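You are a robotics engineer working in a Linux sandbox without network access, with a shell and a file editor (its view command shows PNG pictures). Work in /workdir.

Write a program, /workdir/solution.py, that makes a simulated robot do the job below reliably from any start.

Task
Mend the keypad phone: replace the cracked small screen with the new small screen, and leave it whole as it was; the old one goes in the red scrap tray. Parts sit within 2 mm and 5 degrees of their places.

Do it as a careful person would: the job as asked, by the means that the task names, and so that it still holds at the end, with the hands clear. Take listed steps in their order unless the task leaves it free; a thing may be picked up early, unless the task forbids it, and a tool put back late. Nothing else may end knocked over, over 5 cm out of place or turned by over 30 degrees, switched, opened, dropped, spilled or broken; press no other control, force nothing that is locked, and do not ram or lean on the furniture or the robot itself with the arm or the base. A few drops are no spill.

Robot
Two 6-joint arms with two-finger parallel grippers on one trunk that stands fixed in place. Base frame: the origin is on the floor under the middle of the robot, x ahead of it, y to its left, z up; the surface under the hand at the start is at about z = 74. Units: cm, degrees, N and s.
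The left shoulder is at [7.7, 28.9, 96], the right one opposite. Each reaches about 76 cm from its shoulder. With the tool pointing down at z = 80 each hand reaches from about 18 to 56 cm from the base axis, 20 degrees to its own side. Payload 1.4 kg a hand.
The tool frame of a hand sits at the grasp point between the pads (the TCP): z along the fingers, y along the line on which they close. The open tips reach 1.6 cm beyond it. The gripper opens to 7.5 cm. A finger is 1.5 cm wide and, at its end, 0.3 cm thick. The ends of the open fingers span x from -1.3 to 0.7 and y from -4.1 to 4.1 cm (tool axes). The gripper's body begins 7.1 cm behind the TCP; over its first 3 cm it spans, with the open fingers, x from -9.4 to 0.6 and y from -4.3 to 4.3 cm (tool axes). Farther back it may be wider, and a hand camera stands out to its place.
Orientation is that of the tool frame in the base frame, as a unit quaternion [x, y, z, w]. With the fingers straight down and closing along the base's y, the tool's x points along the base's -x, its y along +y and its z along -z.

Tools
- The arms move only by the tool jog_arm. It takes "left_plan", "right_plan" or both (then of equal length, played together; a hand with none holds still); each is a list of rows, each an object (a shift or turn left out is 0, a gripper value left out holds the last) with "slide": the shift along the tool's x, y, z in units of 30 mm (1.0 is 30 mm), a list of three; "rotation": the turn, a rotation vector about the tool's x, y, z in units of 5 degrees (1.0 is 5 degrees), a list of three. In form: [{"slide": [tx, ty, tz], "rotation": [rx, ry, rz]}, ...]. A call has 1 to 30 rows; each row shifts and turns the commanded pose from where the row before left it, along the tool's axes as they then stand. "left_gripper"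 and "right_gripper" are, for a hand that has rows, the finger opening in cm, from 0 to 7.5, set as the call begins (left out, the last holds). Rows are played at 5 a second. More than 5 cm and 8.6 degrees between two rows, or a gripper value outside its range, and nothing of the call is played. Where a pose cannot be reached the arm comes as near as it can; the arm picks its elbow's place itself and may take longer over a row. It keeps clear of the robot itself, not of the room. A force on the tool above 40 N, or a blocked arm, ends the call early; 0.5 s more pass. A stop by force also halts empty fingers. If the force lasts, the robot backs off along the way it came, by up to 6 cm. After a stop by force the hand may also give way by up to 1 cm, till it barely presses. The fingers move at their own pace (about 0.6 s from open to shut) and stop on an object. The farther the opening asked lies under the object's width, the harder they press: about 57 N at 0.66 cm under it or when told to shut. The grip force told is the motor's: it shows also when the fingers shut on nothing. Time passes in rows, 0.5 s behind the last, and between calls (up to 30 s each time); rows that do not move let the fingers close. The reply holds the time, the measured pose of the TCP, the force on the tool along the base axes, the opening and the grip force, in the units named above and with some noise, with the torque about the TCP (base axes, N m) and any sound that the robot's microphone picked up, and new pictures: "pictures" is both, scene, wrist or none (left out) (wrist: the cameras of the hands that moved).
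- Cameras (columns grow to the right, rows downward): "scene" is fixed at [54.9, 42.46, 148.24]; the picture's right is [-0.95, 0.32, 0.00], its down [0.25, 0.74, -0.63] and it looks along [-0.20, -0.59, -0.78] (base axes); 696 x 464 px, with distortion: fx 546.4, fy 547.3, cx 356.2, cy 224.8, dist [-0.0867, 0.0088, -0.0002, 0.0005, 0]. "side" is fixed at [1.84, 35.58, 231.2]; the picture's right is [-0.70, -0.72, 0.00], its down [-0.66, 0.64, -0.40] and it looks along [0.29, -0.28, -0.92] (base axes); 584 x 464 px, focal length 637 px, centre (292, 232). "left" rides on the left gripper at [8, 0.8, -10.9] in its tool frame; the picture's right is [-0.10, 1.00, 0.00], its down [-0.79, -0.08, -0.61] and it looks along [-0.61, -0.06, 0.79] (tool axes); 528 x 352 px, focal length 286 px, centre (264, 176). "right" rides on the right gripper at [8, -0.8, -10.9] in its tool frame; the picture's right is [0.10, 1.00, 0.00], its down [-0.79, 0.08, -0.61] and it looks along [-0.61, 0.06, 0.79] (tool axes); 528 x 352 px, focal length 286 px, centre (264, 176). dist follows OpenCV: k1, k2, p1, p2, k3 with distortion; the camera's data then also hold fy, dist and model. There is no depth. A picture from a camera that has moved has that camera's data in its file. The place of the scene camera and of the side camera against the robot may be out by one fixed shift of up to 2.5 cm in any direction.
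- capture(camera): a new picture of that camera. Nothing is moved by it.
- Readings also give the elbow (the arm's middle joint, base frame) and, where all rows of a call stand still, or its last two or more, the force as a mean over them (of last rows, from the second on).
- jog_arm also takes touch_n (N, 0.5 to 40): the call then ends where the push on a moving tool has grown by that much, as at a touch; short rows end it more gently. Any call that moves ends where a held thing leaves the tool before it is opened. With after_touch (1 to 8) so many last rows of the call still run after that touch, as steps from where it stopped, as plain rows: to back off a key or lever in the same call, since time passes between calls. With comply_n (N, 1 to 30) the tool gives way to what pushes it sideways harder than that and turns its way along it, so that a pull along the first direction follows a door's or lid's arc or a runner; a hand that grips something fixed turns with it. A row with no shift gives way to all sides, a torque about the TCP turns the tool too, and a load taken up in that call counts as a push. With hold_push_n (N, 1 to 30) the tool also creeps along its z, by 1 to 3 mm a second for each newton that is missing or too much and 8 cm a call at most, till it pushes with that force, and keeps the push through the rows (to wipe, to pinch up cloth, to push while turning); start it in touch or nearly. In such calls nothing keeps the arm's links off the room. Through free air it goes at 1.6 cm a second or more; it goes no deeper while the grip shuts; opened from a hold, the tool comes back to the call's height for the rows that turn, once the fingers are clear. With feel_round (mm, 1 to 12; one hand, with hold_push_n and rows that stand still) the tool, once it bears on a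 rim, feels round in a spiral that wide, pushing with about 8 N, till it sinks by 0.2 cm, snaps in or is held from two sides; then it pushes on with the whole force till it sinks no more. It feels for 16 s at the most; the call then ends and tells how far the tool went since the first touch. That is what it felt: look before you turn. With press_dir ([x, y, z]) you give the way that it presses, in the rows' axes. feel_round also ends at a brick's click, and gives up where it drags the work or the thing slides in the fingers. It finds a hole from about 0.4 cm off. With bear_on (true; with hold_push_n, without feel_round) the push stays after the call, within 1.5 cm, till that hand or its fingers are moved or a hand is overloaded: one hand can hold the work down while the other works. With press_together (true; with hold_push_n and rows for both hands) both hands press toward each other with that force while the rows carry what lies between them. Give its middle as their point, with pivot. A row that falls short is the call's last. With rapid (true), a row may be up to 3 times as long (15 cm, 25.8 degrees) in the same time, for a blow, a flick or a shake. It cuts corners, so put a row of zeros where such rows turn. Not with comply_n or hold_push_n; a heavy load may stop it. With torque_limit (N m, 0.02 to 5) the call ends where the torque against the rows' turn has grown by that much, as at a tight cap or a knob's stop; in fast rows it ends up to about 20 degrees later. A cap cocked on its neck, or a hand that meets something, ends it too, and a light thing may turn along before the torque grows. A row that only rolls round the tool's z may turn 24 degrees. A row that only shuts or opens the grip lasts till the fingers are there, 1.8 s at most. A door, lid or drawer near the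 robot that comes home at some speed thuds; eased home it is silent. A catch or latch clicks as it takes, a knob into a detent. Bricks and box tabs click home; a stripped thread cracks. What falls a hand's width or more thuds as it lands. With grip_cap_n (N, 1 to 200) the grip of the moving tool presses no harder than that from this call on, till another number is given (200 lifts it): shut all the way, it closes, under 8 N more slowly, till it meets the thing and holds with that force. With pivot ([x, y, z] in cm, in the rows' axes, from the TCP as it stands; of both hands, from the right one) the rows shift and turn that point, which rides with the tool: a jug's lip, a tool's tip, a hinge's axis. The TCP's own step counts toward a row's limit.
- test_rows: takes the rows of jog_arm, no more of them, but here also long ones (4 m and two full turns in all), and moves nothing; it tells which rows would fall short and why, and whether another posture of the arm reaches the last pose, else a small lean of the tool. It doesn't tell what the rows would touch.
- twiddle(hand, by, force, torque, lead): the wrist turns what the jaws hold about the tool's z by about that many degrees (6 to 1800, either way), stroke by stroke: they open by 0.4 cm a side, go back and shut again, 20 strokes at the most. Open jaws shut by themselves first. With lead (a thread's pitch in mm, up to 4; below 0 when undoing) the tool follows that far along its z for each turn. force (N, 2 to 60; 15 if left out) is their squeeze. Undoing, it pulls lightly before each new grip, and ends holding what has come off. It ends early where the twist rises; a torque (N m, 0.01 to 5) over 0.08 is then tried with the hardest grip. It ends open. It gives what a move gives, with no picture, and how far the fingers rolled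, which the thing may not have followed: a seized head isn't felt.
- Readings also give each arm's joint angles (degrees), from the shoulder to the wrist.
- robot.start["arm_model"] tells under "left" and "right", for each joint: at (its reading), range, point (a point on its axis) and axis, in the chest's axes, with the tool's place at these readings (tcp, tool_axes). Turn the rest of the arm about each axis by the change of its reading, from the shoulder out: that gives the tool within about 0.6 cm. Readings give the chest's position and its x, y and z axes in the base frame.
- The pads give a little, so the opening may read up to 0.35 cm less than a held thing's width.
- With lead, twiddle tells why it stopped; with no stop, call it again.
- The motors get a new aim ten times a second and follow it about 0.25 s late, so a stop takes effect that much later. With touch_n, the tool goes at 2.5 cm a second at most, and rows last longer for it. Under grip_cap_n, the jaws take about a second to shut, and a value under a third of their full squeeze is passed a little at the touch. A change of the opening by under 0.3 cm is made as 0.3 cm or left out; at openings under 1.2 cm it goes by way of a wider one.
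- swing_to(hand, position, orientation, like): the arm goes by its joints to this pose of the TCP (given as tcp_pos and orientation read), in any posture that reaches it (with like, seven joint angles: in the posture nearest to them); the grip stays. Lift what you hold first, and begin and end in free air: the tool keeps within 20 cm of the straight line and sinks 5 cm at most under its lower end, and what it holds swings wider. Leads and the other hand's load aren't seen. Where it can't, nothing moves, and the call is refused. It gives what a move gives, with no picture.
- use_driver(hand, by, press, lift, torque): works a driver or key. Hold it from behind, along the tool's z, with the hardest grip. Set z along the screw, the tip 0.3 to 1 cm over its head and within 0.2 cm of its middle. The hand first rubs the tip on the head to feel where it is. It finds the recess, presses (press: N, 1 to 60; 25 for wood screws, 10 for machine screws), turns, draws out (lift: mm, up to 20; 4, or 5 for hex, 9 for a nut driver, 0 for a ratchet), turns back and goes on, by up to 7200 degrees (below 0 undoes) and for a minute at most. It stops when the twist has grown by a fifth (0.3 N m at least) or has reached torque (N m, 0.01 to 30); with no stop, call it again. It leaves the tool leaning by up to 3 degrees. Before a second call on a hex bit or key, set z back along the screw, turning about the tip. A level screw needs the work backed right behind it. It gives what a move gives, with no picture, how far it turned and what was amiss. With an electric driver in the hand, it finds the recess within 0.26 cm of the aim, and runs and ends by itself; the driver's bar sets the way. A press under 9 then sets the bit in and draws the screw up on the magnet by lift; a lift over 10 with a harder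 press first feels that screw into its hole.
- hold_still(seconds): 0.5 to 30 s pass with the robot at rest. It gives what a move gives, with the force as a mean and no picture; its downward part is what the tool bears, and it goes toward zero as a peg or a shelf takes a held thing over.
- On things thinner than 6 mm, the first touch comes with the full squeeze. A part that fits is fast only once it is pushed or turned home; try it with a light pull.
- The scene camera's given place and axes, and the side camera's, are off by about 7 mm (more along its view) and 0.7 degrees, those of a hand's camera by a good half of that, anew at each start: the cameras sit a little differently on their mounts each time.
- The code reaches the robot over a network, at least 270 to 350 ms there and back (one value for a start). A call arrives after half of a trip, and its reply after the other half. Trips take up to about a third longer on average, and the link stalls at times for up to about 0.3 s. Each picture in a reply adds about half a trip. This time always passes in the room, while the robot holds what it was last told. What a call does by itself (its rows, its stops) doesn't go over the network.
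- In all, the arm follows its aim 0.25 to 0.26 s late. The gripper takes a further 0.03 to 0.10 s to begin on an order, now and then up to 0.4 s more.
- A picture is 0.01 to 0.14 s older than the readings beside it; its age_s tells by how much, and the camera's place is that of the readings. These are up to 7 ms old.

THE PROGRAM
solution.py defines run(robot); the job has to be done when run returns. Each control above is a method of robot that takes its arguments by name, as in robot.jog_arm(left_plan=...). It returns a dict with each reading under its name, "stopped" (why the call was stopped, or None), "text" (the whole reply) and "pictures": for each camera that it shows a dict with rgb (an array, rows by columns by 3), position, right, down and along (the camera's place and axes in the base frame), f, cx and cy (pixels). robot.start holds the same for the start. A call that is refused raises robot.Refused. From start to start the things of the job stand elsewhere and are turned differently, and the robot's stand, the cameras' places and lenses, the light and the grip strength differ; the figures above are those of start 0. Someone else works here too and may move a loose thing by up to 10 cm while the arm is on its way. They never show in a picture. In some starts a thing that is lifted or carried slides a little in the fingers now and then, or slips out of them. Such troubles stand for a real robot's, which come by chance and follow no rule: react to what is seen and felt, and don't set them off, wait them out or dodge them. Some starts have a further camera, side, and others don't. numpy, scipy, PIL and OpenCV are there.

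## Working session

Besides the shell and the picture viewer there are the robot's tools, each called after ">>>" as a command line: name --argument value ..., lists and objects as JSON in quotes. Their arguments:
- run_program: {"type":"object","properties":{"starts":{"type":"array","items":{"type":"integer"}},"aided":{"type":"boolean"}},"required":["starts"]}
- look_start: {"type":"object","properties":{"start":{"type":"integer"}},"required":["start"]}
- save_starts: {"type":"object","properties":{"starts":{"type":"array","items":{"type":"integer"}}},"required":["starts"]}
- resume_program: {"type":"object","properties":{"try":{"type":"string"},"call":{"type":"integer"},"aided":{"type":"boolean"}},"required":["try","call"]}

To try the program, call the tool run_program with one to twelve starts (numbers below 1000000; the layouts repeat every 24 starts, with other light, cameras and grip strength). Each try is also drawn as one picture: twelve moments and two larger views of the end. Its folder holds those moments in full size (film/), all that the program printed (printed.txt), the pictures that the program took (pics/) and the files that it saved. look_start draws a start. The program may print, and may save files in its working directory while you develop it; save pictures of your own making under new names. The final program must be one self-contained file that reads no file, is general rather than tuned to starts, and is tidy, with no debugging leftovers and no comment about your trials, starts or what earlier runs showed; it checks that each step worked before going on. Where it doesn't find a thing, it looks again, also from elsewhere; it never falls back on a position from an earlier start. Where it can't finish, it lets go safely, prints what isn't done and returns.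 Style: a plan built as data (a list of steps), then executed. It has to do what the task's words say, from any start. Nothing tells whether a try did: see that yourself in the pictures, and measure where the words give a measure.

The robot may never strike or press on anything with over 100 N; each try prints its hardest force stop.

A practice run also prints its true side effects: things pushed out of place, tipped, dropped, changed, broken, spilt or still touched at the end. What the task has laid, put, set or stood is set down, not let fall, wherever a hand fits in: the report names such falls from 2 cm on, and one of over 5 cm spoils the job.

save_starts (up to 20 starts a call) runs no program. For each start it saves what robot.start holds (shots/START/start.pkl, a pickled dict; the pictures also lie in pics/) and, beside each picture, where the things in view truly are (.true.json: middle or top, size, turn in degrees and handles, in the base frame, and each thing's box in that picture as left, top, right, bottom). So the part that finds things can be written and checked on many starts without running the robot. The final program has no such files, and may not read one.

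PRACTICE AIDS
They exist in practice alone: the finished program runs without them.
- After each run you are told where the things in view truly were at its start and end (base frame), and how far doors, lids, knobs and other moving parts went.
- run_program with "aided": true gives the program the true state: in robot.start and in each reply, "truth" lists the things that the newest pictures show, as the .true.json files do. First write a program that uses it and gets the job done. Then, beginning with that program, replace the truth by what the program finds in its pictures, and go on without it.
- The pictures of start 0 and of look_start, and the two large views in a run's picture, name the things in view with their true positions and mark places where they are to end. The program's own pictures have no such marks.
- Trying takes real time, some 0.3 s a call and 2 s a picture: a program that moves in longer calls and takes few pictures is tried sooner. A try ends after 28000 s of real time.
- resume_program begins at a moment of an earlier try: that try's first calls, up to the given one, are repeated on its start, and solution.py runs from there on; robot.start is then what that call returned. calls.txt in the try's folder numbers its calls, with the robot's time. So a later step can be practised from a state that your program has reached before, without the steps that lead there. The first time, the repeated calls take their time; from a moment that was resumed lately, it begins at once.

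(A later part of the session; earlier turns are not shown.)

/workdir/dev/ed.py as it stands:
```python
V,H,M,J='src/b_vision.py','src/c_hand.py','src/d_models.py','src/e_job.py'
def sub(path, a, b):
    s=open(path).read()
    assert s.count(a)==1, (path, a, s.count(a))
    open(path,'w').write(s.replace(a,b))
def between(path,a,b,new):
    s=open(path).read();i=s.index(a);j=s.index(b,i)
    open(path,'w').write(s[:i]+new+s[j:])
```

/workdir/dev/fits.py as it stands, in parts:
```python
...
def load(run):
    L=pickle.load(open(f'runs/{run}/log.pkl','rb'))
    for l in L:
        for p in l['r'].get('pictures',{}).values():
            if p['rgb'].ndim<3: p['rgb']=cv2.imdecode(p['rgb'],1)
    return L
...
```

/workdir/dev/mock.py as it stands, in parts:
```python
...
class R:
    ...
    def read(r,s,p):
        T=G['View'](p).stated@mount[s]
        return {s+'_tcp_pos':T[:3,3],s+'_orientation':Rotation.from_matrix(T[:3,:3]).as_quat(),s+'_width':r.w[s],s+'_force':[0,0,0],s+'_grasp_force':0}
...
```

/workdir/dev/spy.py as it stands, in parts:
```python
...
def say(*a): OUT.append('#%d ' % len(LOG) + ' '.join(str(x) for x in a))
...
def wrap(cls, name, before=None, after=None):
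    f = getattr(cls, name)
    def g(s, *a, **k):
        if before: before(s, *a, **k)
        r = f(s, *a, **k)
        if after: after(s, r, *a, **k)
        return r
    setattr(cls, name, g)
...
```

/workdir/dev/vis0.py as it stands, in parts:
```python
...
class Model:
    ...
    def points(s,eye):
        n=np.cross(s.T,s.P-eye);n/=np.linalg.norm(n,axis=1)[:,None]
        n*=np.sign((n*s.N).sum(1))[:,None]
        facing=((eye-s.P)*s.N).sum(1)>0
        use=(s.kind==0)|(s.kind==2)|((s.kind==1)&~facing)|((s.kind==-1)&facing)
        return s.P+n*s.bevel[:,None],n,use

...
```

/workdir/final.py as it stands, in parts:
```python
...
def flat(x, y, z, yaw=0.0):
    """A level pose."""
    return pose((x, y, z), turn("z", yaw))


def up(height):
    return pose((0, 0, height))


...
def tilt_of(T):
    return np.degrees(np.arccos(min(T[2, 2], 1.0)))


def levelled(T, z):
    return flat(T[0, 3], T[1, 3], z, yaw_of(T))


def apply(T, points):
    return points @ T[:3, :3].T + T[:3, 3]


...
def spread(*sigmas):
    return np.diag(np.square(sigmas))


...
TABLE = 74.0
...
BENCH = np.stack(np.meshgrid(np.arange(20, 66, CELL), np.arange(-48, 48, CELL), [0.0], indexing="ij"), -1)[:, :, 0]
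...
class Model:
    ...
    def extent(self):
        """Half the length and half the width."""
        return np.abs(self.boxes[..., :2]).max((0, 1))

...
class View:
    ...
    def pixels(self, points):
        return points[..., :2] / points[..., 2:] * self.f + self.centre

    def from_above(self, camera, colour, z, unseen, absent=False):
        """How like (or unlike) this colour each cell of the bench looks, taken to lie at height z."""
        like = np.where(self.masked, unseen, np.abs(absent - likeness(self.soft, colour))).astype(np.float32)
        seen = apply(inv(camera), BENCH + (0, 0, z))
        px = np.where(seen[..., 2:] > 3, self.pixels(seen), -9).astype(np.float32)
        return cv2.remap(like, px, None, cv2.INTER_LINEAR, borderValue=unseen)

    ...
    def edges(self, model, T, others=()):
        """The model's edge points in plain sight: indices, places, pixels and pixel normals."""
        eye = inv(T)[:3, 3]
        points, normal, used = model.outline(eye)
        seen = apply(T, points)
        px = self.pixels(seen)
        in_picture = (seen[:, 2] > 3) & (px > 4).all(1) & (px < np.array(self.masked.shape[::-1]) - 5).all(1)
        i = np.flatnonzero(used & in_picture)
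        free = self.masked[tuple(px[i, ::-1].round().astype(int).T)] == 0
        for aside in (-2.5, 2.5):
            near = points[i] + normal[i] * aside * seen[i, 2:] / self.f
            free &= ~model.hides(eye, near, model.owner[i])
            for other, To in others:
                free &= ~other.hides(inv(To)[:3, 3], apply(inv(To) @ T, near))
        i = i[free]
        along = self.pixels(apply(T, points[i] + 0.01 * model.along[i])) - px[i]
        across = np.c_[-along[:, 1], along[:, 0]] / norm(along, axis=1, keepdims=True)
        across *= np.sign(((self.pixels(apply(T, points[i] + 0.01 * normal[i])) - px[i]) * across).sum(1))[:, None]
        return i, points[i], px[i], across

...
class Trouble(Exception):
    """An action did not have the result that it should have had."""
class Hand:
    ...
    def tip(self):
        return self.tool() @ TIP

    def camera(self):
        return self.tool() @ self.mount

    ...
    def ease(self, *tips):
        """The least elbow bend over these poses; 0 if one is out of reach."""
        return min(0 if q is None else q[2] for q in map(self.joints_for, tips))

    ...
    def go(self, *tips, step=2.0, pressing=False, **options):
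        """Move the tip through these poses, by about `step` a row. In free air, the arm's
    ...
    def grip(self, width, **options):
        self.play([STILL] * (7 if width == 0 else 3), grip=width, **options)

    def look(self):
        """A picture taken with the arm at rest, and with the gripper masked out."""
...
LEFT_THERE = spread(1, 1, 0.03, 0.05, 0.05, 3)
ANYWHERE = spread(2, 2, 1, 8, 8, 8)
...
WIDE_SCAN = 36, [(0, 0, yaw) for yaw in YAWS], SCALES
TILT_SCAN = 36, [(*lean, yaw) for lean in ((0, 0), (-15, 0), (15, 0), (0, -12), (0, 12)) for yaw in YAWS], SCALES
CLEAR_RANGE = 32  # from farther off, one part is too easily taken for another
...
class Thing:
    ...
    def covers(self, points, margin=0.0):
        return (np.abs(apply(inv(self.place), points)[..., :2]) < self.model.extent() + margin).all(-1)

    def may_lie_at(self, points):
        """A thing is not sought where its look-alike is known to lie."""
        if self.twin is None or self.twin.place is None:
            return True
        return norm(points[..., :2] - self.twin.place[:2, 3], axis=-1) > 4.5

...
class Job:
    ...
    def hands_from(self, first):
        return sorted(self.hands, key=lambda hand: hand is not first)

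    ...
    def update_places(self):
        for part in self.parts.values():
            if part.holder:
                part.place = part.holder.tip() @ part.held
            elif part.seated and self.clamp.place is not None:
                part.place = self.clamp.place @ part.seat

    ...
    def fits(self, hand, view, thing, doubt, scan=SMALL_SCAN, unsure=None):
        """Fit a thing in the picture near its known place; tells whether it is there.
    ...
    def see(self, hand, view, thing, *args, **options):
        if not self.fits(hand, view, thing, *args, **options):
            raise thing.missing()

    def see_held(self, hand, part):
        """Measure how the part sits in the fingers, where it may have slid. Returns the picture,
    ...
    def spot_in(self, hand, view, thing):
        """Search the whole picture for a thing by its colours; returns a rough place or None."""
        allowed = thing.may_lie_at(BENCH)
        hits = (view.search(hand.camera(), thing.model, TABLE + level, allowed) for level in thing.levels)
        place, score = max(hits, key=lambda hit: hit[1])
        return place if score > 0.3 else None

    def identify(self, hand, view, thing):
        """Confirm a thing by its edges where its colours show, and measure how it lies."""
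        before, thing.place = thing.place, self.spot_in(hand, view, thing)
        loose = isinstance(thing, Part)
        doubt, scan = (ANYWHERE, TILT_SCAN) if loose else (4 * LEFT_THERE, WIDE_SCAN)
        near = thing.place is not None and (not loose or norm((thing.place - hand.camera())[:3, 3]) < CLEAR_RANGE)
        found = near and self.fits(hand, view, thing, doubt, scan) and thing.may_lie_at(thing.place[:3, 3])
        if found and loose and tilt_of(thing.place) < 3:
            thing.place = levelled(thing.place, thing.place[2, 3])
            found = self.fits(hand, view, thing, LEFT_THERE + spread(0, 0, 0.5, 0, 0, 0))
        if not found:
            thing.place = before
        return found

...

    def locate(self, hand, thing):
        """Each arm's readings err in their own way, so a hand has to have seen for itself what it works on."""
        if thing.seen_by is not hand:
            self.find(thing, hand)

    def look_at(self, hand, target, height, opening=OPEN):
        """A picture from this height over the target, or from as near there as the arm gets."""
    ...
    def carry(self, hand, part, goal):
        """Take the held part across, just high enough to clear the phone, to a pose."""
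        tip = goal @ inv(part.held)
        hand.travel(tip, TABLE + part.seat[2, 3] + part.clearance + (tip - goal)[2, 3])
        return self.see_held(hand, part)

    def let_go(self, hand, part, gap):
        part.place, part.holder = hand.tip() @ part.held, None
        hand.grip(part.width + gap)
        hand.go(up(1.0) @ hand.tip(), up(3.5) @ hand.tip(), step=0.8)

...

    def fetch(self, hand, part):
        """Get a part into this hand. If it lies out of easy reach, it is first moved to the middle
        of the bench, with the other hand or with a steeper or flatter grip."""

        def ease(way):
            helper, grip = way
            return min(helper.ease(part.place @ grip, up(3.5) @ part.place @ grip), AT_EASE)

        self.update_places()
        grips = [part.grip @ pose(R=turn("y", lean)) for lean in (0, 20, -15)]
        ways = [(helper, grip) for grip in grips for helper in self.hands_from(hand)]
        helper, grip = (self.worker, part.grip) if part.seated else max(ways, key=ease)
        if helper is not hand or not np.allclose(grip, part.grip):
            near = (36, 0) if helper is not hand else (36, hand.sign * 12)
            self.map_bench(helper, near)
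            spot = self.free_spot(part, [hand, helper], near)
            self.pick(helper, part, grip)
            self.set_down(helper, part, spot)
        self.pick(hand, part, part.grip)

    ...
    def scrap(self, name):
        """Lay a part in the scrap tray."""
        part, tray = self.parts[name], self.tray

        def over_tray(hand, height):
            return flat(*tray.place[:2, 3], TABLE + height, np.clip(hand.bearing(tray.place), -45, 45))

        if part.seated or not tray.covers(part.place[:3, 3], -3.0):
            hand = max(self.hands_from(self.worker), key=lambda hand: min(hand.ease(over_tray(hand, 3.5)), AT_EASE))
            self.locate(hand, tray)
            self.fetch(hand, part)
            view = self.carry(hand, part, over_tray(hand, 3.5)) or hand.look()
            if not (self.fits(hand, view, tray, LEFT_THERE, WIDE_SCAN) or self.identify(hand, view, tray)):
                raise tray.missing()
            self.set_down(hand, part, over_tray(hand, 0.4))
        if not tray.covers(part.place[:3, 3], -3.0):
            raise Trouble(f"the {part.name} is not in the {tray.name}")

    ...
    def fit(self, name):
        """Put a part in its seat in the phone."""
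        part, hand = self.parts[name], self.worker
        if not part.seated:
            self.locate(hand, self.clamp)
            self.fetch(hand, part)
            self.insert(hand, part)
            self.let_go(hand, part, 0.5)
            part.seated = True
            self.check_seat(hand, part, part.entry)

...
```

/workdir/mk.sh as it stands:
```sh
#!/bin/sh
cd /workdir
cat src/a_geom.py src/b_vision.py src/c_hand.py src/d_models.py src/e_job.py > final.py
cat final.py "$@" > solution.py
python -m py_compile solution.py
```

```bash
cd /workdir && cat src/d_models.py; cat dev/mock.py; cat dev/spy.py; ls runs | tail -30
```

```text
# ---------------------------------------------------------------- what the things look like
# Each model has its origin under its middle and its x axis toward the phone's screen end.

WHITE, STEEL, BLACK, BRASS, ORANGE = (215, 215, 210), (150, 150, 145), (42, 42, 44), (130, 98, 22), (215, 140, 60)
COVER_BLUE, TRAY_RED, GOOD_GLASS, CRACKED_GLASS = (48, 64, 120), (172, 62, 56), (70, 103, 128), (68, 72, 80)


def span(half):
    return -half, half


def both_sides(xs, near, far):
    return (xs, (near, far)), (xs, (-far, -near))


def clamp_model():
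    """The clamp with the phone's body and board in it."""
    model = Model().box(span(8.5), span(4.5), (0, 1.31), -GREEN, foot="", corner=1.0)
    for xs in (-6.69, -5.7), (5.7, 6.69):
        model.box(xs, span(1.78), (1.31, 2.27), YELLOW, corner=0.2)
    model.box((-8.5, -6.7), span(0.5), (1.3, 2.2))
    model.box(span(5.6), span(2.4), (1.8, 2.4), DARK, top="rl", foot="", corner=0.8)
    model.hole(span(5.27), span(2.06), (2.51, 2.57), GREEN, foot="nrl", corner=0.2)
    model.rect((0.5, 1.05), span(0.82), 2.5, RED, "nrl", corner=0.1)
    for ys in (-1.8, -1.02), (1.02, 1.8):
        model.rect((0.38, 0.5), ys, 2.5, -GREEN, "n", corner=0.1)
    model.patch((108, 108, 110), 1.3, *both_sides(span(8), 3.0, 4.3)).patch(BRASS, 2.0, ((-6.8, -5.8), span(1.7)))
    return model.patch(MAT, 0.6, *both_sides(span(8), 5.0, 5.8))


def tray_model():
    model = Model(pitch=0.4).box(span(6.5), span(6), (0, 1.1), RED, foot="", corner=1.2)
    model.rect(span(6.35), span(5.84), 0, RED, corner=1.2, kind=FOOT)
    model.outward[:, 2] = -0.15  # the walls flare
    return model.patch(TRAY_RED, 0.8, (span(6.2), span(5.7))).patch(MAT, 0.8, *both_sides(span(6), 6.4, 7.2))


def screen_model(glass):
    model = Model(pitch=0.12).box(span(2.05), span(1.6), (0, 0.48)).rect(span(2.07), span(1.6), 0.48, LIGHT, "nrl")
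    model.rect((-1.4, 1.86), span(1.42), 0.48, DARK).rect((-2.0, -1.56), span(0.78), 0.48, YELLOW, corner=0.1)
    model.patch(glass, 0.48, ((-1.2, 1.7), span(1.25))).patch(ORANGE, 0.48, ((-2.0, -1.56), span(0.7)))
    return model.patch(WHITE, 0.48, *both_sides((-2.05, -1.45), 0.9, 1.55))


def keypad_model():
    top = 0.54
    model = Model().box(span(2.3), span(1.8), (0, 0.2)).box(span(2.07), span(1.56), (0, top))
    model.rect(span(2.06), span(1.56), top, LIGHT, "nrl").patch(WHITE, top, ((-2, 0.9), span(1.5)))
    for side, cue, colour in (1, GREEN, (65, 150, 85)), (-1, RED, (185, 55, 50)):
        key = (0.935, 1.47), sorted((side * 0.53, side * 1.56))
        model.rect(*key, top, cue, "nf").patch(colour, top, key)
        model.line((-1.95, side * 0.527, top), (0.85, side * 0.527, top), (0, 1, 0), DARK, GROOVE)
    for x in -1.337, -0.585, 0.167:
        model.line((x, -1.4, top), (x, 1.4, top), (1, 0, 0), DARK, GROOVE)
    return model


def carrier_model():
    """The steel carrier with the keypad on it."""
    model = Model().box(span(5.45), span(2.15), (0, 0.57)).rect((0.3, 4.92), span(1.46), 0.57, DARK, "frl")
    model.rect((0, 5.27), span(2.045), 0.57, LIGHT - GREEN, "frl", kind=TOP)
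    model.rect((-5.05, -0.15), span(1.98), 0.73, DARK, "rl")
    model.line((-5.19, -1.8, 0.57), (-5.19, 1.8, 0.57), (1, 0, 0), LIGHT, GROOVE)
    model.patch(STEEL, 0.57, *both_sides((0.2, 5.1), 1.5, 2.0)).patch(BLACK, 0.7, *both_sides((-5, -0.3), 1.7, 2.0))
    return model.add(keypad_model(), (-2.6, 0, 0.6))


def cover_model():
    model = Model().box(span(5.6), span(2.395), (0, 1.1), BLUE, corner=0.8, bevel=0.16)
    model.rect((0.885, 4.52), span(1.503), 1.1, -BLUE).rect((-4.755, -0.48), span(1.612), 1.1, -BLUE, "nrl")
    model.patch(COVER_BLUE, 1.1, *both_sides(span(5.2), 1.7, 2.3))
    model.patch(COVER_BLUE, 1.1, *((xs, span(2)) for xs in ((-5.5, -4.8), (-0.4, 0.8), (4.6, 5.5))))
    for gap in [((-4.5, -1.2), span(1.2))], [((1.2, 4.0), span(1.2))], both_sides(span(5), 3.0, 3.6):
        model.patch(COVER_BLUE, 1.1, *gap, absent=True)
    return model
# replays a try's pictures through a build (readings are taken from the next picture's camera pose)
import sys,glob,json,cv2,pickle,types,numpy as np
from scipy.spatial.transform import Rotation
run,build=sys.argv[1],sys.argv[2]
G={}; exec(open(build).read(),G); exec(open('dev/spy.py').read().replace("open('trace.txt'","open('dev/mock_trace.txt'").replace("open('log.pkl'","open('dev/mock_log.pkl'"),G)
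def pic(f):
    d=json.load(open(f[:-3]+'json')); d['rgb']=cv2.imread(f)[...,::-1].copy(); return d
files=[f for f in sorted(glob.glob(f'runs/{run}/pics/*.png')) if f.endswith(('left.png','right.png'))]
st=pickle.load(open('shots/%d/start.pkl'%(int(run.split('start')[1])%24),'rb'))
mount={}
for s in('left','right'):
    mount[s]=np.linalg.inv(G['View'](st['pictures'][s]).stated)@G['pose'](st[s+'_tcp_pos'],Rotation.from_quat(st[s+'_orientation']).as_matrix())
class R:
    Refused=KeyError
    def __init__(r):
        r.start=dict(st,pictures={s:pic(f'runs/{run}/pics/000_{s}.png') for s in mount}); r.files=files[2:]; r.w={s:7.49 for s in mount}
        for s in mount: r.start.update(r.read(s,r.start['pictures'][s]))
    def read(r,s,p):
        T=G['View'](p).stated@mount[s]
        return {s+'_tcp_pos':T[:3,3],s+'_orientation':Rotation.from_matrix(T[:3,:3]).as_quat(),s+'_width':r.w[s],s+'_force':[0,0,0],s+'_grasp_force':0}
    def jog_arm(r,**k):
        s='left' if 'left_plan' in k else 'right'; g=k.get(s+'_gripper')
        if g is not None: r.w[s]=g or (0 if 'grip_cap_n' not in k else min((3.08,3.95,4.68),key=lambda w:abs(w+1.1-r.w[s])))
        f=[f for f in r.files if s in f[-10:]]
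        return dict(r.read(s,pic(f[0])) if f else r.read(s,r.start['pictures'][s]),stopped=None,text='')
    def capture(r,camera):
        f=r.files.pop(0); assert camera in f[-10:],f
        G['say']('pic',f[-13:]); return dict(pictures={camera:pic(f)},text='')
G['wrap'](G['Hand'],'sight',after=lambda h,res,*a:G['say']('   err',h.errors,'dz %.2f'%(h.tool()-h.read)[2,3]))
G['run'](R())

import pickle, sys, traceback, zlib
np.set_printoptions(precision=2, suppress=True, linewidth=200)
LOG, OUT, JOB = [], [], []
def say(*a): OUT.append('#%d ' % len(LOG) + ' '.join(str(x) for x in a))
class Spy:
    def __init__(s, robot): s.r = robot; s.start = robot.start; s.Refused = robot.Refused
    def __getattr__(s, name):
        def f(**kw):
            r = getattr(s.r, name)(**kw)
            LOG.append(dict(call=name, kw=kw, r=r, tag='', st={h.side: dict(errors=h.errors.copy(), mount=h.mount.copy(), command=h.command.copy(), q=h.q.copy(), width=h.width) for h in JOB[0].hands}, fits=[]))
            extra = [t for t in r['text'].split('\n') if not t.startswith(('left_', 'right_', 'chest', 'clock', 'stops so')) and 'joints allow' not in t]
            if extra and name != 'capture': say('   TEXT', [e[:90] for e in extra], r.get(('left' if 'left_plan' in kw else 'right') + '_force'))
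            return r
        return f
def true_of(name):
    key = {'cover': 'blue phone cover', 'carrier': 'steel carrier', 'new screen': 'new small', 'cracked screen': 'cracked', 'keypad': 'keypad', 'phone': 'phone clamp', 'scrap tray': 'red scrap'}[name]
    for t in LOG[-1]['r'].get('truth', []):
        if 'centre' in t and (t['name'] == key or key != 'keypad' and t['name'].startswith(key)): return 'true %s %s %s' % (t['centre'], t['yaw'] + 90, t['tilt'])
    return ''
def wrap(cls, name, before=None, after=None):
    f = getattr(cls, name)
    def g(s, *a, **k):
        if before: before(s, *a, **k)
        r = f(s, *a, **k)
        if after: after(s, r, *a, **k)
        return r
    setattr(cls, name, g)
def nm(a): return [getattr(x, 'name', getattr(x, 'side', x if isinstance(x, str) else '')) for x in a]
for n in ('pick', 'set_down', 'insert', 'find', 'recover', 'snap_shut', 'fit', 'scrap', 'put_aside'):
    if hasattr(Job, n): wrap(Job, n, before=lambda s, *a, n=n, **k: say('==', n, *nm(a), *[x for x in a if isinstance(x, Exception)]))
SH = [0]
def _ref(v, r, model, T, *a, **k):
    SH[0] = r[2]
    if LOG: LOG[-1]["fits"].append(dict(T=r[0], share=r[2], made=made(model), others=[(made(m), t) for m, t in (a[2] if len(a) > 2 else k.get("others", ()))]))
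def made(m):
    for t in JOB[0].things:
        if t.model is m: return [(t.name, (0, 0, 0), True)]
    return [(made(o)[0][0], tuple(at), e) for o, at, e in m.made]
wrap(Model, 'add', before=lambda m, o, at, edges=True: m.__dict__.setdefault('made', []).append((o, at, edges)))
wrap(View, 'refine', after=_ref)
def _see(j, ok, h, v, t, *a, **k):
    txt = 'tip %s' % to_vector(inv(t.place @ t.grip) @ h.tip()) if isinstance(t, Part) else ''
    if isinstance(t, Part) and (t.seated or a[0] is NEAR_SEAT): txt += ' seat %s' % to_vector(inv(j.clamp.place @ t.seat) @ t.place)
    elif t is not j.clamp or a[0] is not JUST_SEEN: txt += ' at %s' % to_vector(t.place)
    for p in j.parts.values():
        if p.seated and t is j.clamp and abs(h.width - p.width - 1.1) < .2: txt += ' tip/%s %s' % (p.name, to_vector(inv(j.clamp.place @ p.seat @ p.grip) @ h.tip())[:3])
        if p.holder and t is j.clamp: txt += ' %s %s F %s' % (p.name, to_vector(inv(j.clamp.place @ p.seat) @ h.tip() @ p.held), h.reply[h.side + '_force'])
    say('see', t.name, '%.2f' % SH[0], txt, true_of(t.name) if t is not j.clamp else '')
wrap(Job, 'fits', after=_see)
wrap(Job, 'see_held', after=lambda j, r, h, p: say('held', p.name, '%.2f' % SH[0], 'NONE' if r is None else '', to_vector(p.held @ p.grip), 'w', h.width, true_of(p.name)))
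wrap(Job, 'spot_in', after=lambda j, r, h, v, t: say('spot', h.side, t.name, None if r is None else to_vector(r)[[0, 1, 2, 5]]))
wrap(Job, 'free_spot', after=lambda j, r, *a: say('free', r[:2, 3]))
wrap(Job, '__init__', before=lambda j, r: JOB.append(j))
wrap(Hand, 'calibrate', after=lambda h, r, v: say('calibrate', h.side, '%.2f' % SH[0]))
wrap(Hand, 'grip', after=lambda h, r, w, **k: w == 0 and say('grip', h.width, h.reply[h.side + '_grasp_force']))
wrap(Trouble, '__init__', before=lambda t, m: say('!!TROUBLE', m))
plain_run = run
def run(robot):
    try:
        plain_run(Spy(robot))
    except Exception:
        say(traceback.format_exc()); print('CRASH', traceback.format_exc()[-200:])
    finally:
        open('trace.txt', 'w').write('\n'.join(OUT) + '\n')
        for l in LOG:
            for p in l['r'].get('pictures', {}).values(): p['rgb'] = cv2.imencode('.png', p['rgb'])[1]
        pickle.dump(LOG, open('log.pkl', 'wb'))
020_start24
021_start24
022_start24
023_start31
023_start32
023_start33
023_start34
023_start35
023_start36
023_start37
023_start38
023_start39
023_start40
023_start41
023_start42
024_start43
024_start44
024_start45
024_start46
024_start47
024_start48
024_start49
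024_start50
024_start51
024_start52
024_start53
024_start54
025_start44
025_start48
025_start50
```

```bash
cd /workdir && python dev/mock.py 024_start44 final.py > /dev/null 2>&1; head -60 dev/mock_trace.txt | cut -c1-170; cat runs/024_start44/printed.txt | head -20; cat dev/pm.py
```

```text
#0 calibrate left 0.89
#0 calibrate right 0.99
#0 == find phone left
#1    TEXT [''] [0, 0, 0]
#2    TEXT [''] [0, 0, 0]
#2 pic /003_left.png
#3 spot left phone [50.5 -5.  74.   0. ]
#4    TEXT [''] [0, 0, 0]
#4 pic /006_left.png
#5 spot left phone [51.25 -5.75 74.    0.  ]
#5    err [-0.07  0.14 -0.26 -1.61  0.36 -0.15 -0.49  0.43 -0.03] dz 0.16
#5 see phone 0.90  at [51.57 -6.03 74.01  0.01  0.   -0.44] 
#5 == find new screen left
#6    TEXT [''] [0, 0, 0]
#6 pic /008_left.png
#7 spot left new screen [45.25 16.   74.   18.  ]
#8    TEXT [''] [0, 0, 0]
#8 pic /011_left.png
#9 spot left new screen [45.25 16.   74.   18.  ]
#9    err [-0.08  0.22 -0.19 -1.63  0.37 -0.12 -0.27  0.33 -0.04] dz 0.04
#9 see new screen 1.00 tip [ -1.01   1.     5.92  -0.02   0.44 -36.5 ] at [44.88 16.16 74.73  0.12 -0.   16.47] 
#9    err [-0.09  0.21 -0.19 -1.66  0.35 -0.11 -0.29  0.33 -0.04] dz 0.04
#9 see new screen 1.00 tip [ -1.01   0.99   5.92   0.08   0.43 -36.45] at [44.88 16.16 74.74  0.   -0.   16.44] 
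#9 == find phone right
#10    TEXT [''] [0, 0, 0]
#11    TEXT [''] [0, 0, 0]
#11 pic 015_right.png
#12 spot right phone [50.5 -7.5 74.   0. ]
#13    TEXT [''] [0, 0, 0]
#13 pic 017_right.png
#14 spot right phone [50.5  -7.75 74.    0.  ]
#14    err [ 0.23 -0.29 -0.69 -3.66  0.33 -0.27 -1.71 -0.92 -0.06] dz 0.92
#14 see phone 0.88  at [51.65 -7.13 74.14  0.09  0.05 -2.32] 
#14 == find scrap tray right
#15    TEXT [''] [0, 0, 0]
#15 pic 019_right.png
#16 spot right scrap tray [ 55.25 -29.5   74.    24.  ]
#17    TEXT [''] [0, 0, 0]
#17 pic 022_right.png
#18 spot right scrap tray [ 54. -30.  74.  24.]
#18    err [ 0.84 -1.24 -0.35 -3.65  0.36 -0.19  0.07 -0.33 -0.08] dz 1.29
#18 see scrap tray 0.77  at [ 51.53 -31.33  73.94  -0.01  -0.    26.55] 
#19    TEXT [''] [0, 0, 0]
#19 pic 024_right.png
#20 free [ 35.75 -14.25]
#20 == pick right cover 
#21    TEXT [''] [0, 0, 0]
#21 pic 027_right.png
#22    err [ 0.72 -0.54 -0.1  -3.72  0.13 -0.13 -0.74 -1.01 -0.07] dz 0.65
#22 see phone 0.98  at [52.15 -6.69 74.11  0.09  0.04 -1.75] tip/cover [-1.66 -1.27  2.89] 
#23    TEXT [''] [0, 0, 0]
#23 pic 029_right.png
#24    err [ 0.46 -0.71  0.22 -3.76  0.2  -0.1  -0.66 -1.01 -0.08] dz 0.68
#24 see phone 0.96  tip/cover [ 0.25 -0.32  1.1 ] 
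#25    TEXT [''] [0, 0, 0]
#25 pic 031_right.png
#26    err [ 0.45 -0.72  0.21 -3.71  0.19 -0.13 -0.65 -1.01 -0.09] dz 0.68
#26 see phone 0.95  tip/cover [ 0.08 -0.08  0.09] 
#27    TEXT [''] [0, 0, 0]
#27 grip 4.68 0
put the cracked screen in the scrap tray: something is in the way of the cracked screen
put the cracked screen in the scrap tray: something is in the way of the cracked screen
put the cracked screen in the scrap tray: something is in the way of the cracked screen
put the cracked screen in the scrap tray: something is in the way of the cracked screen
put the cracked screen in the scrap tray: something is in the way of the cracked screen
put the cracked screen in the scrap tray: something is in the way of the cracked screen
put the cracked screen in the scrap tray: something is in the way of the cracked screen
put the cracked screen in the scrap tray: something is in the way of the cracked screen
Not done: put the cracked screen in the scrap tray; fit the new screen; put the carrier and the keypad back; put the cover back; press the cover home; see that the cracked screen is still in the scrap tray
import sys,glob,cv2,numpy as np
run=sys.argv[1];ks=sys.argv[2].split(',');y0,y1,x0,x1=map(int,sys.argv[3].split(','));sc=float(sys.argv[4])
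ims=[]
for k in ks:
    f=[f for f in glob.glob(f'runs/{run}/pics/{int(k):03d}_*.png') if 'left' in f or 'right' in f][0]
    im=cv2.resize(cv2.imread(f)[y0:y1,x0:x1],None,fx=sc,fy=sc,interpolation=cv2.INTER_CUBIC);cv2.putText(im,k,(4,16),0,.6,(0,255,255),1);ims.append(im)
n=max(1,1900//ims[0].shape[1]);ims+=[ims[0]*0]*(-len(ims)%n)
cv2.imwrite('pics/a.png',np.vstack([np.hstack(ims[i:i+n]) for i in range(0,len(ims),n)]))
```

```bash
cd /workdir && python dev/pm.py 024_start44 17,19,22 0,352,0,528 1.1; cat runs/024_start44/pics/022_right.json | head -40; ls runs/024_start44; python - <<'E'
import json,glob
for f in sorted(glob.glob('shots/20/pics/*scene.true.json'))+sorted(glob.glob('shots/20/*scene.true.json')):
    for t in json.load(open(f)) if isinstance(json.load(open(f)),list) else json.load(open(f)).get('things',[]): print({k:t[k] for k in t if k in('name','centre','yaw','size')})
E
```

```text
{"position": [38.68, -29.98, 92.78], "right": [-0.1233, 0.9921, -0.0228], "down": [0.5568, 0.0882, 0.8259], "along": [0.8214, 0.0891, -0.5634], "f": 285.8, "cx": 264.0, "cy": 176.0, "age_s": 0.047}calls.txt
film
film.png
pics
printed.txt
solution.py
{'name': 'new small screen', 'centre': [43.9, 15.8, 75.3], 'size': [3.2, 4.1, 0.5], 'yaw': -73.0}
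{'name': 'steel carrier', 'centre': [51.0, -6.0, 76.9], 'size': [4.1, 10.5, 0.8], 'yaw': -90.0}
{'name': 'keypad', 'centre': [48.4, -6.0, 77.4], 'size': [3.6, 4.6, 0.5], 'yaw': -90.0}
{'name': 'keypad phone body', 'centre': [51.0, -6.0, 76.3], 'size': [4.8, 11.2, 0.9], 'yaw': -90.0}
{'name': 'blue phone cover', 'centre': [51.0, -6.0, 77.0], 'size': [4.8, 11.2, 1.0], 'yaw': -90.0}
{'name': 'cracked small screen', 'centre': [53.6, -6.0, 76.8], 'size': [3.2, 4.1, 0.5], 'yaw': -90.0}
{'name': 'red scrap tray', 'size': [11.4, 12.4], 'yaw': -62.0}
{'name': 'red scrap tray', 'centre': [48.6, -31.1, 74.5], 'size': [12.0, 13.0, 1.1], 'yaw': -62.0}
{'name': 'phone clamp', 'centre': [51.0, -6.0, 75.2], 'size': [9.0, 17.0, 2.4], 'yaw': -90.0}
{'name': 'blue parts tray', 'centre': [43.9, 15.8, 74.5], 'size': [13.0, 13.0, 1.1], 'yaw': -73.0}
```

View /workdir/pics/a.png

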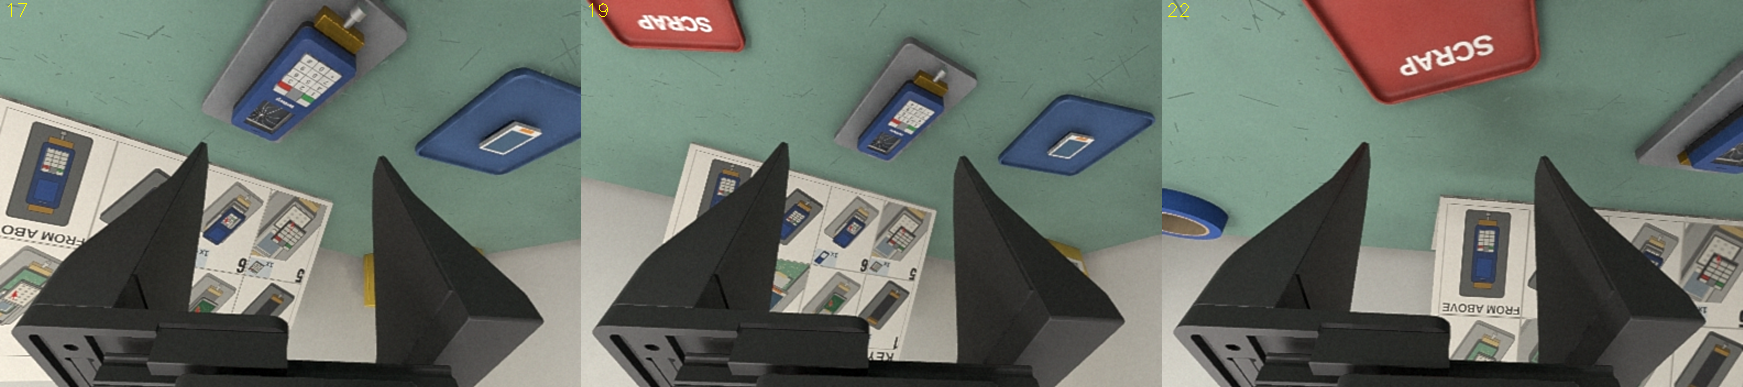

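```bash
cd /workdir && cat dev/moved.py; cat runs/0{1,2}*/printed.txt | grep -v '^The phone is mended' | cut -c1-110 | sort | uniq -c | sort -rn | head -40
```

```text
import sys,pickle
for run in sys.argv[2:]:
    L=pickle.load(open(f'runs/{run}/log.pkl','rb'))
    last={}
    for k,l in enumerate(L,1):
        for t in l['r'].get('truth',[]):
            if 'centre' in t and any(t['name'].startswith(w) for w in sys.argv[1].split(',')):
                v=(t['centre'],t['yaw']+90,t['tilt'])
                if last.get(t['name'],(None,0))[0]!=v: print(run,k,t['name'],v,'(last seen %s)'%last.get(t['name'],(0,0))[1])
                last[t['name']]=v,k
     16 put the cracked screen in the scrap tray: the fingers get no hold of the cracked screen
     16 put the cracked screen in the scrap tray: something is in the way of the cracked screen
     13 put the cracked screen in the scrap tray: the phone is not where it was
     13 put the cracked screen in the scrap tray: dropped
      8 find the phone, the scrap tray and the new screen: the left hand cannot reach there
      7 put the carrier and the keypad back: the carrier is not where it was
      7 fit the new screen: the new screen is not where it was
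      6 take the cover off: dropped
      6 take the carrier off with the keypad on it: the carrier is not where it was
      6 put the cracked screen in the scrap tray: the cracked screen is not where it was
      6 put the cracked screen in the scrap tray: the cracked screen is not to be seen
      6 fit the new screen: dropped
      6 Not done: put the cracked screen in the scrap tray; fit the new screen; put the carrier and the keypad back; p
      5 put the carrier and the keypad back: the right hand was stopped: out of reach
      4 put the cover back: the cover is not where it was
      4 
      3 put the carrier and the keypad back: dropped
      3 fit the new screen: the new screen does not sit right
      3 fit the new screen: the left hand cannot reach there
      2 take the carrier off with the keypad on it: dropped
      2 put the cracked screen in the scrap tray: the scrap tray is not where it was
      2 put the cover back: the phone is not where it was
      2 put the cover back: dropped
      2 injected drop new screen 0.01
      2 injected drop cracked screen 0.77
      2 injected drop cracked screen 0.56
      2 injected drop cover 0.22
      2 CRASH part, LEFT_THERE, WIDE_SCAN)
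      2 <run_path>.Lost: the phone is not where it was
      2 124.5 [43.51, -7.09, 80.35] 3.95 57.4 None
      2 122.2 [50.36, -5.11, 80.28] 3.95 57.2 None
      2 120.5 [50.36, -5.1, 79.26] 3.95 56.8 None
      2   File "solution.py", line 709, in see_part
      2     ~~~~~~~~~~~~~^^^^^^^^^^^^^^^^^^^^^^^^^^^^^^^^^^^
      2     raise Lost(self.clamp)
      1 {'stopped': None, 'text': 'right hand would fall short: row 6, 7, 8, 9, 10, 11, 12, 13, 14, 15, 16, 17, 18, 19
      1 {'stopped': None, 'text': 'right hand would fall short: row 16, 17, 18, 19, 20, 21, 22, 23, 24, 25 (row 16: th
      1 {'stopped': None, 'text': "right hand would fall short: row 13, 14, 15, 16, 17, 18, 19, 20, 21, 22, 23, 24, 25
      1 take the carrier off with the keypad on it: the right hand was stopped: stopped in row 5 (right hand): the hel
      1 put the cracked screen in the scrap tray: the right hand was stopped: stopped in row 4 (right hand): the force
```

```bash
cd /workdir && python - <<'E'
exec(open('dev/ed.py').read())
sub(V,'''    def from_above(self''','''    def frames(self, points):
        """Which of these points lie within the picture."""
        px = self.pixels(points)
        return (points[:, 2] > 3) & (px > 4).all(1) & (px < np.array(self.masked.shape[::-1]) - 5).all(1)

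    def from_above(self''')
sub(V,'''        px = self.pixels(seen)
        in_picture = (seen[:, 2] > 3) & (px > 4).all(1) & (px < np.array(self.masked.shape[::-1]) - 5).all(1)
        i = np.flatnonzero(used & in_picture)
''','''        px, i = self.pixels(seen), np.flatnonzero(used & self.frames(seen))
''')
between(J,'    def identify(','    def locate(','''    def identify(self, hand, view, thing, framed=0.85):
        """Confirm a thing by its edges where its colours show, and measure how it lies.
        At least the share `framed` of it has to be within the picture."""
        before = thing.place, thing.seen_by, hand.errors, hand.doubt
        thing.place, loose = self.spot_in(hand, view, thing), isinstance(thing, Part)
        doubt, scan = (ANYWHERE, TILT_SCAN) if loose else (4 * LEFT_THERE, WIDE_SCAN)
        near = thing.place is not None and (not loose or norm((thing.place - hand.camera())[:3, 3]) < CLEAR_RANGE)
        found = (near and self.fits(hand, view, thing, doubt, scan) and thing.may_lie_at(thing.place[:3, 3])
                 and view.frames(apply(inv(hand.camera()) @ thing.place, thing.model.at)).mean() >= framed)
        if found and loose and tilt_of(thing.place) < 3:
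            thing.place = levelled(thing.place, thing.place[2, 3])
            found = self.fits(hand, view, thing, LEFT_THERE + spread(0, 0, 0.5, 0, 0, 0))
        if not found:
            thing.place, thing.seen_by, hand.errors, hand.doubt = before
        return found

    def home_in(self, hand, view, thing):
        """Go up to where a thing's colours show in this picture and identify it, if need be from higher up."""
        for higher, framed in (0, 0.85), (4, 0.85), (6, 0.7):
            rough = view and self.spot_in(hand, view, thing)
            if rough is None:
                break
            view = self.look_at(hand, rough, 3 + 1.1 * thing.model.extent()[0] + higher)
            if view and self.identify(hand, view, thing, framed):
                return True
        return False

    def find(self, thing, first):
        """Look for a thing: near where it was, then all over the bench, and with either hand."""
        for hand in self.hands_from(first):
            stations = [] if thing.place is None else [(levelled(thing.place, TABLE), height) for height in (12, 18)]
            stations += [(flat(x, hand.sign * y, TABLE), 19) for x, y in ((50, 12), (50, 30), (37, 4), (39, 22))]
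            for target, height in stations:
                if self.home_in(hand, self.look_at(hand, target, height), thing):
                    thing.lost = False
                    return
        raise Trouble(f"the {thing.name} is not to be seen")

''')
sub(J,'def identify(self, hand, view, thing, framed=0.85):','def identify(self, hand, view, thing, framed):')
sub(J,'self.identify(hand, view, tray)):','self.identify(hand, view, tray, 0.4)):')
between(J,'    def let_go(','    def fetch(','''    def let_go(self, hand, part, relief, gap):
        """Take the push off the part, open the fingers by `gap`, and lift them clear."""
        hand.go(up(relief) @ hand.tip(), pressing=True)
        part.place, part.holder = hand.tip() @ part.held, None
        hand.grip(part.width + gap)
        with suppress(Trouble):  # the robot may stop here, taking the part that stays behind for a lost one
            hand.go(up(1.0) @ hand.tip(), step=0.8)
        hand.go(up(2.5) @ hand.tip(), step=0.8)

    def set_down(self, hand, part, spot):
        """Lower the held part till it touches, let go, and see where it has come to lie."""
        if not hand.ease(spot @ inv(part.held), up(3) @ spot @ inv(part.held)):
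            part.held = inv(part.grip)
        self.carry(hand, part, up(1.5) @ spot)
        for touch in 4, 6, 9:  # the joints' friction may be mistaken for a light touch
            hand.go(up(-0.9) @ spot @ inv(part.held), step=0.2, pressing=True, touch_n=touch)
            self.see_held(hand, part)
            self.update_places()
            if part.place[2, 3] < spot[2, 3] + 0.5:
                break
        if part.place[2, 3] > spot[2, 3] + 1.1:
            self.bare &= ~part.covers(BENCH + (0, 0, TABLE))
            raise Trouble(f"something is in the way of the {part.name}")
        self.let_go(hand, part, 0.15, 1.0)
        part.place = levelled(part.place, spot[2, 3])
        self.see(hand, hand.look(), part, LEFT_THERE + spread(0, 0, 0.1, 0, 0, 0), WIDE_SCAN)

''')
sub(J,'self.let_go(hand, part, 0.5)','self.let_go(hand, part, 0.05, 0.5)')
E
./mk.sh && cat >> dev/spy.py <<'E'
wrap(Job, 'identify', after=lambda j, r, h, v, t, f: say('identify', t.name, r, 'need', f))
wrap(View, 'frames', after=lambda v, r, p: sys._getframe(2).f_code.co_name == 'identify' and say('  framed %.2f' % r.mean()))
E
python dev/mock.py 024_start44 final.py > /dev/null 2>&1; head -42 dev/mock_trace.txt | grep -v TEXT | cut -c1-150
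```

```text
#0 calibrate left 0.89
#0 calibrate right 0.99
#0 == find phone left
#2 pic /003_left.png
#3 spot left phone [50.5 -5.  74.   0. ]
#4 pic /006_left.png
#5 spot left phone [51.25 -5.75 74.    0.  ]
#5    err [-0.07  0.14 -0.26 -1.61  0.36 -0.15 -0.49  0.43 -0.03] dz 0.16
#5 see phone 0.90  at [51.57 -6.03 74.01  0.01  0.   -0.44] 
#5   framed 0.99
#5 identify phone True need 0.85
#5 == find new screen left
#6 pic /008_left.png
#7 spot left new screen [45.25 16.   74.   18.  ]
#8 pic /011_left.png
#9 spot left new screen [45.25 16.   74.   18.  ]
#9    err [-0.08  0.22 -0.19 -1.63  0.37 -0.12 -0.27  0.33 -0.04] dz 0.04
#9 see new screen 1.00 tip [ -1.01   1.     5.92  -0.02   0.44 -36.5 ] at [44.88 16.16 74.73  0.12 -0.   16.47] 
#9   framed 1.00
#9    err [-0.09  0.21 -0.19 -1.66  0.35 -0.11 -0.29  0.33 -0.04] dz 0.04
#9 see new screen 1.00 tip [ -1.01   0.99   5.92   0.08   0.43 -36.45] at [44.88 16.16 74.74  0.   -0.   16.44] 
#9 identify new screen True need 0.85
#9 == find phone right
#11 pic 015_right.png
#12 spot right phone [50.5 -7.5 74.   0. ]
#13 pic 017_right.png
#14 spot right phone [50.5  -7.75 74.    0.  ]
#14    err [ 0.23 -0.29 -0.69 -3.66  0.33 -0.27 -1.71 -0.92 -0.06] dz 0.92
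#14 see phone 0.88  at [51.65 -7.13 74.14  0.09  0.05 -2.32] 
#14   framed 0.95
#14 identify phone True need 0.85
#14 == find scrap tray right
#15 pic 019_right.png
```

```bash
cd /workdir && sed -n 42,60p dev/mock_trace.txt | grep -v TEXT | cut -c1-150; ./mk.sh dev/spy.py; awk 'length>120' final.py | wc -l; wc -l final.py
```

```text
#15 pic 019_right.png
#16 spot right scrap tray [ 55.25 -29.5   74.    24.  ]
#17 pic 022_right.png
#18 spot right scrap tray [ 54. -30.  74.  24.]
#18    err [ 0.84 -1.24 -0.35 -3.65  0.36 -0.19  0.07 -0.33 -0.08] dz 1.29
#18 see scrap tray 0.77  at [ 51.53 -31.33  73.94  -0.01  -0.    26.55] 
#18   framed 0.48
#18 identify scrap tray False need 0.85
#18 spot right scrap tray [ 54. -30.  74.  24.]
#19 pic 024_right.png
#20 spot right scrap tray [ 49.   -32.75  74.    24.  ]
#20    err [ 0.11  0.12 -1.49 -3.45  0.35 -0.22 -1.94 -0.76 -0.04] dz 0.93
#20 see scrap tray 0.83  at [ 49.11 -33.    74.    -0.01  -0.    26.02] 
#20   framed 0.85
#20 identify scrap tray False need 0.85
#20 spot right scrap tray [ 49.   -32.75  74.    24.  ]
0
1101 final.py
```

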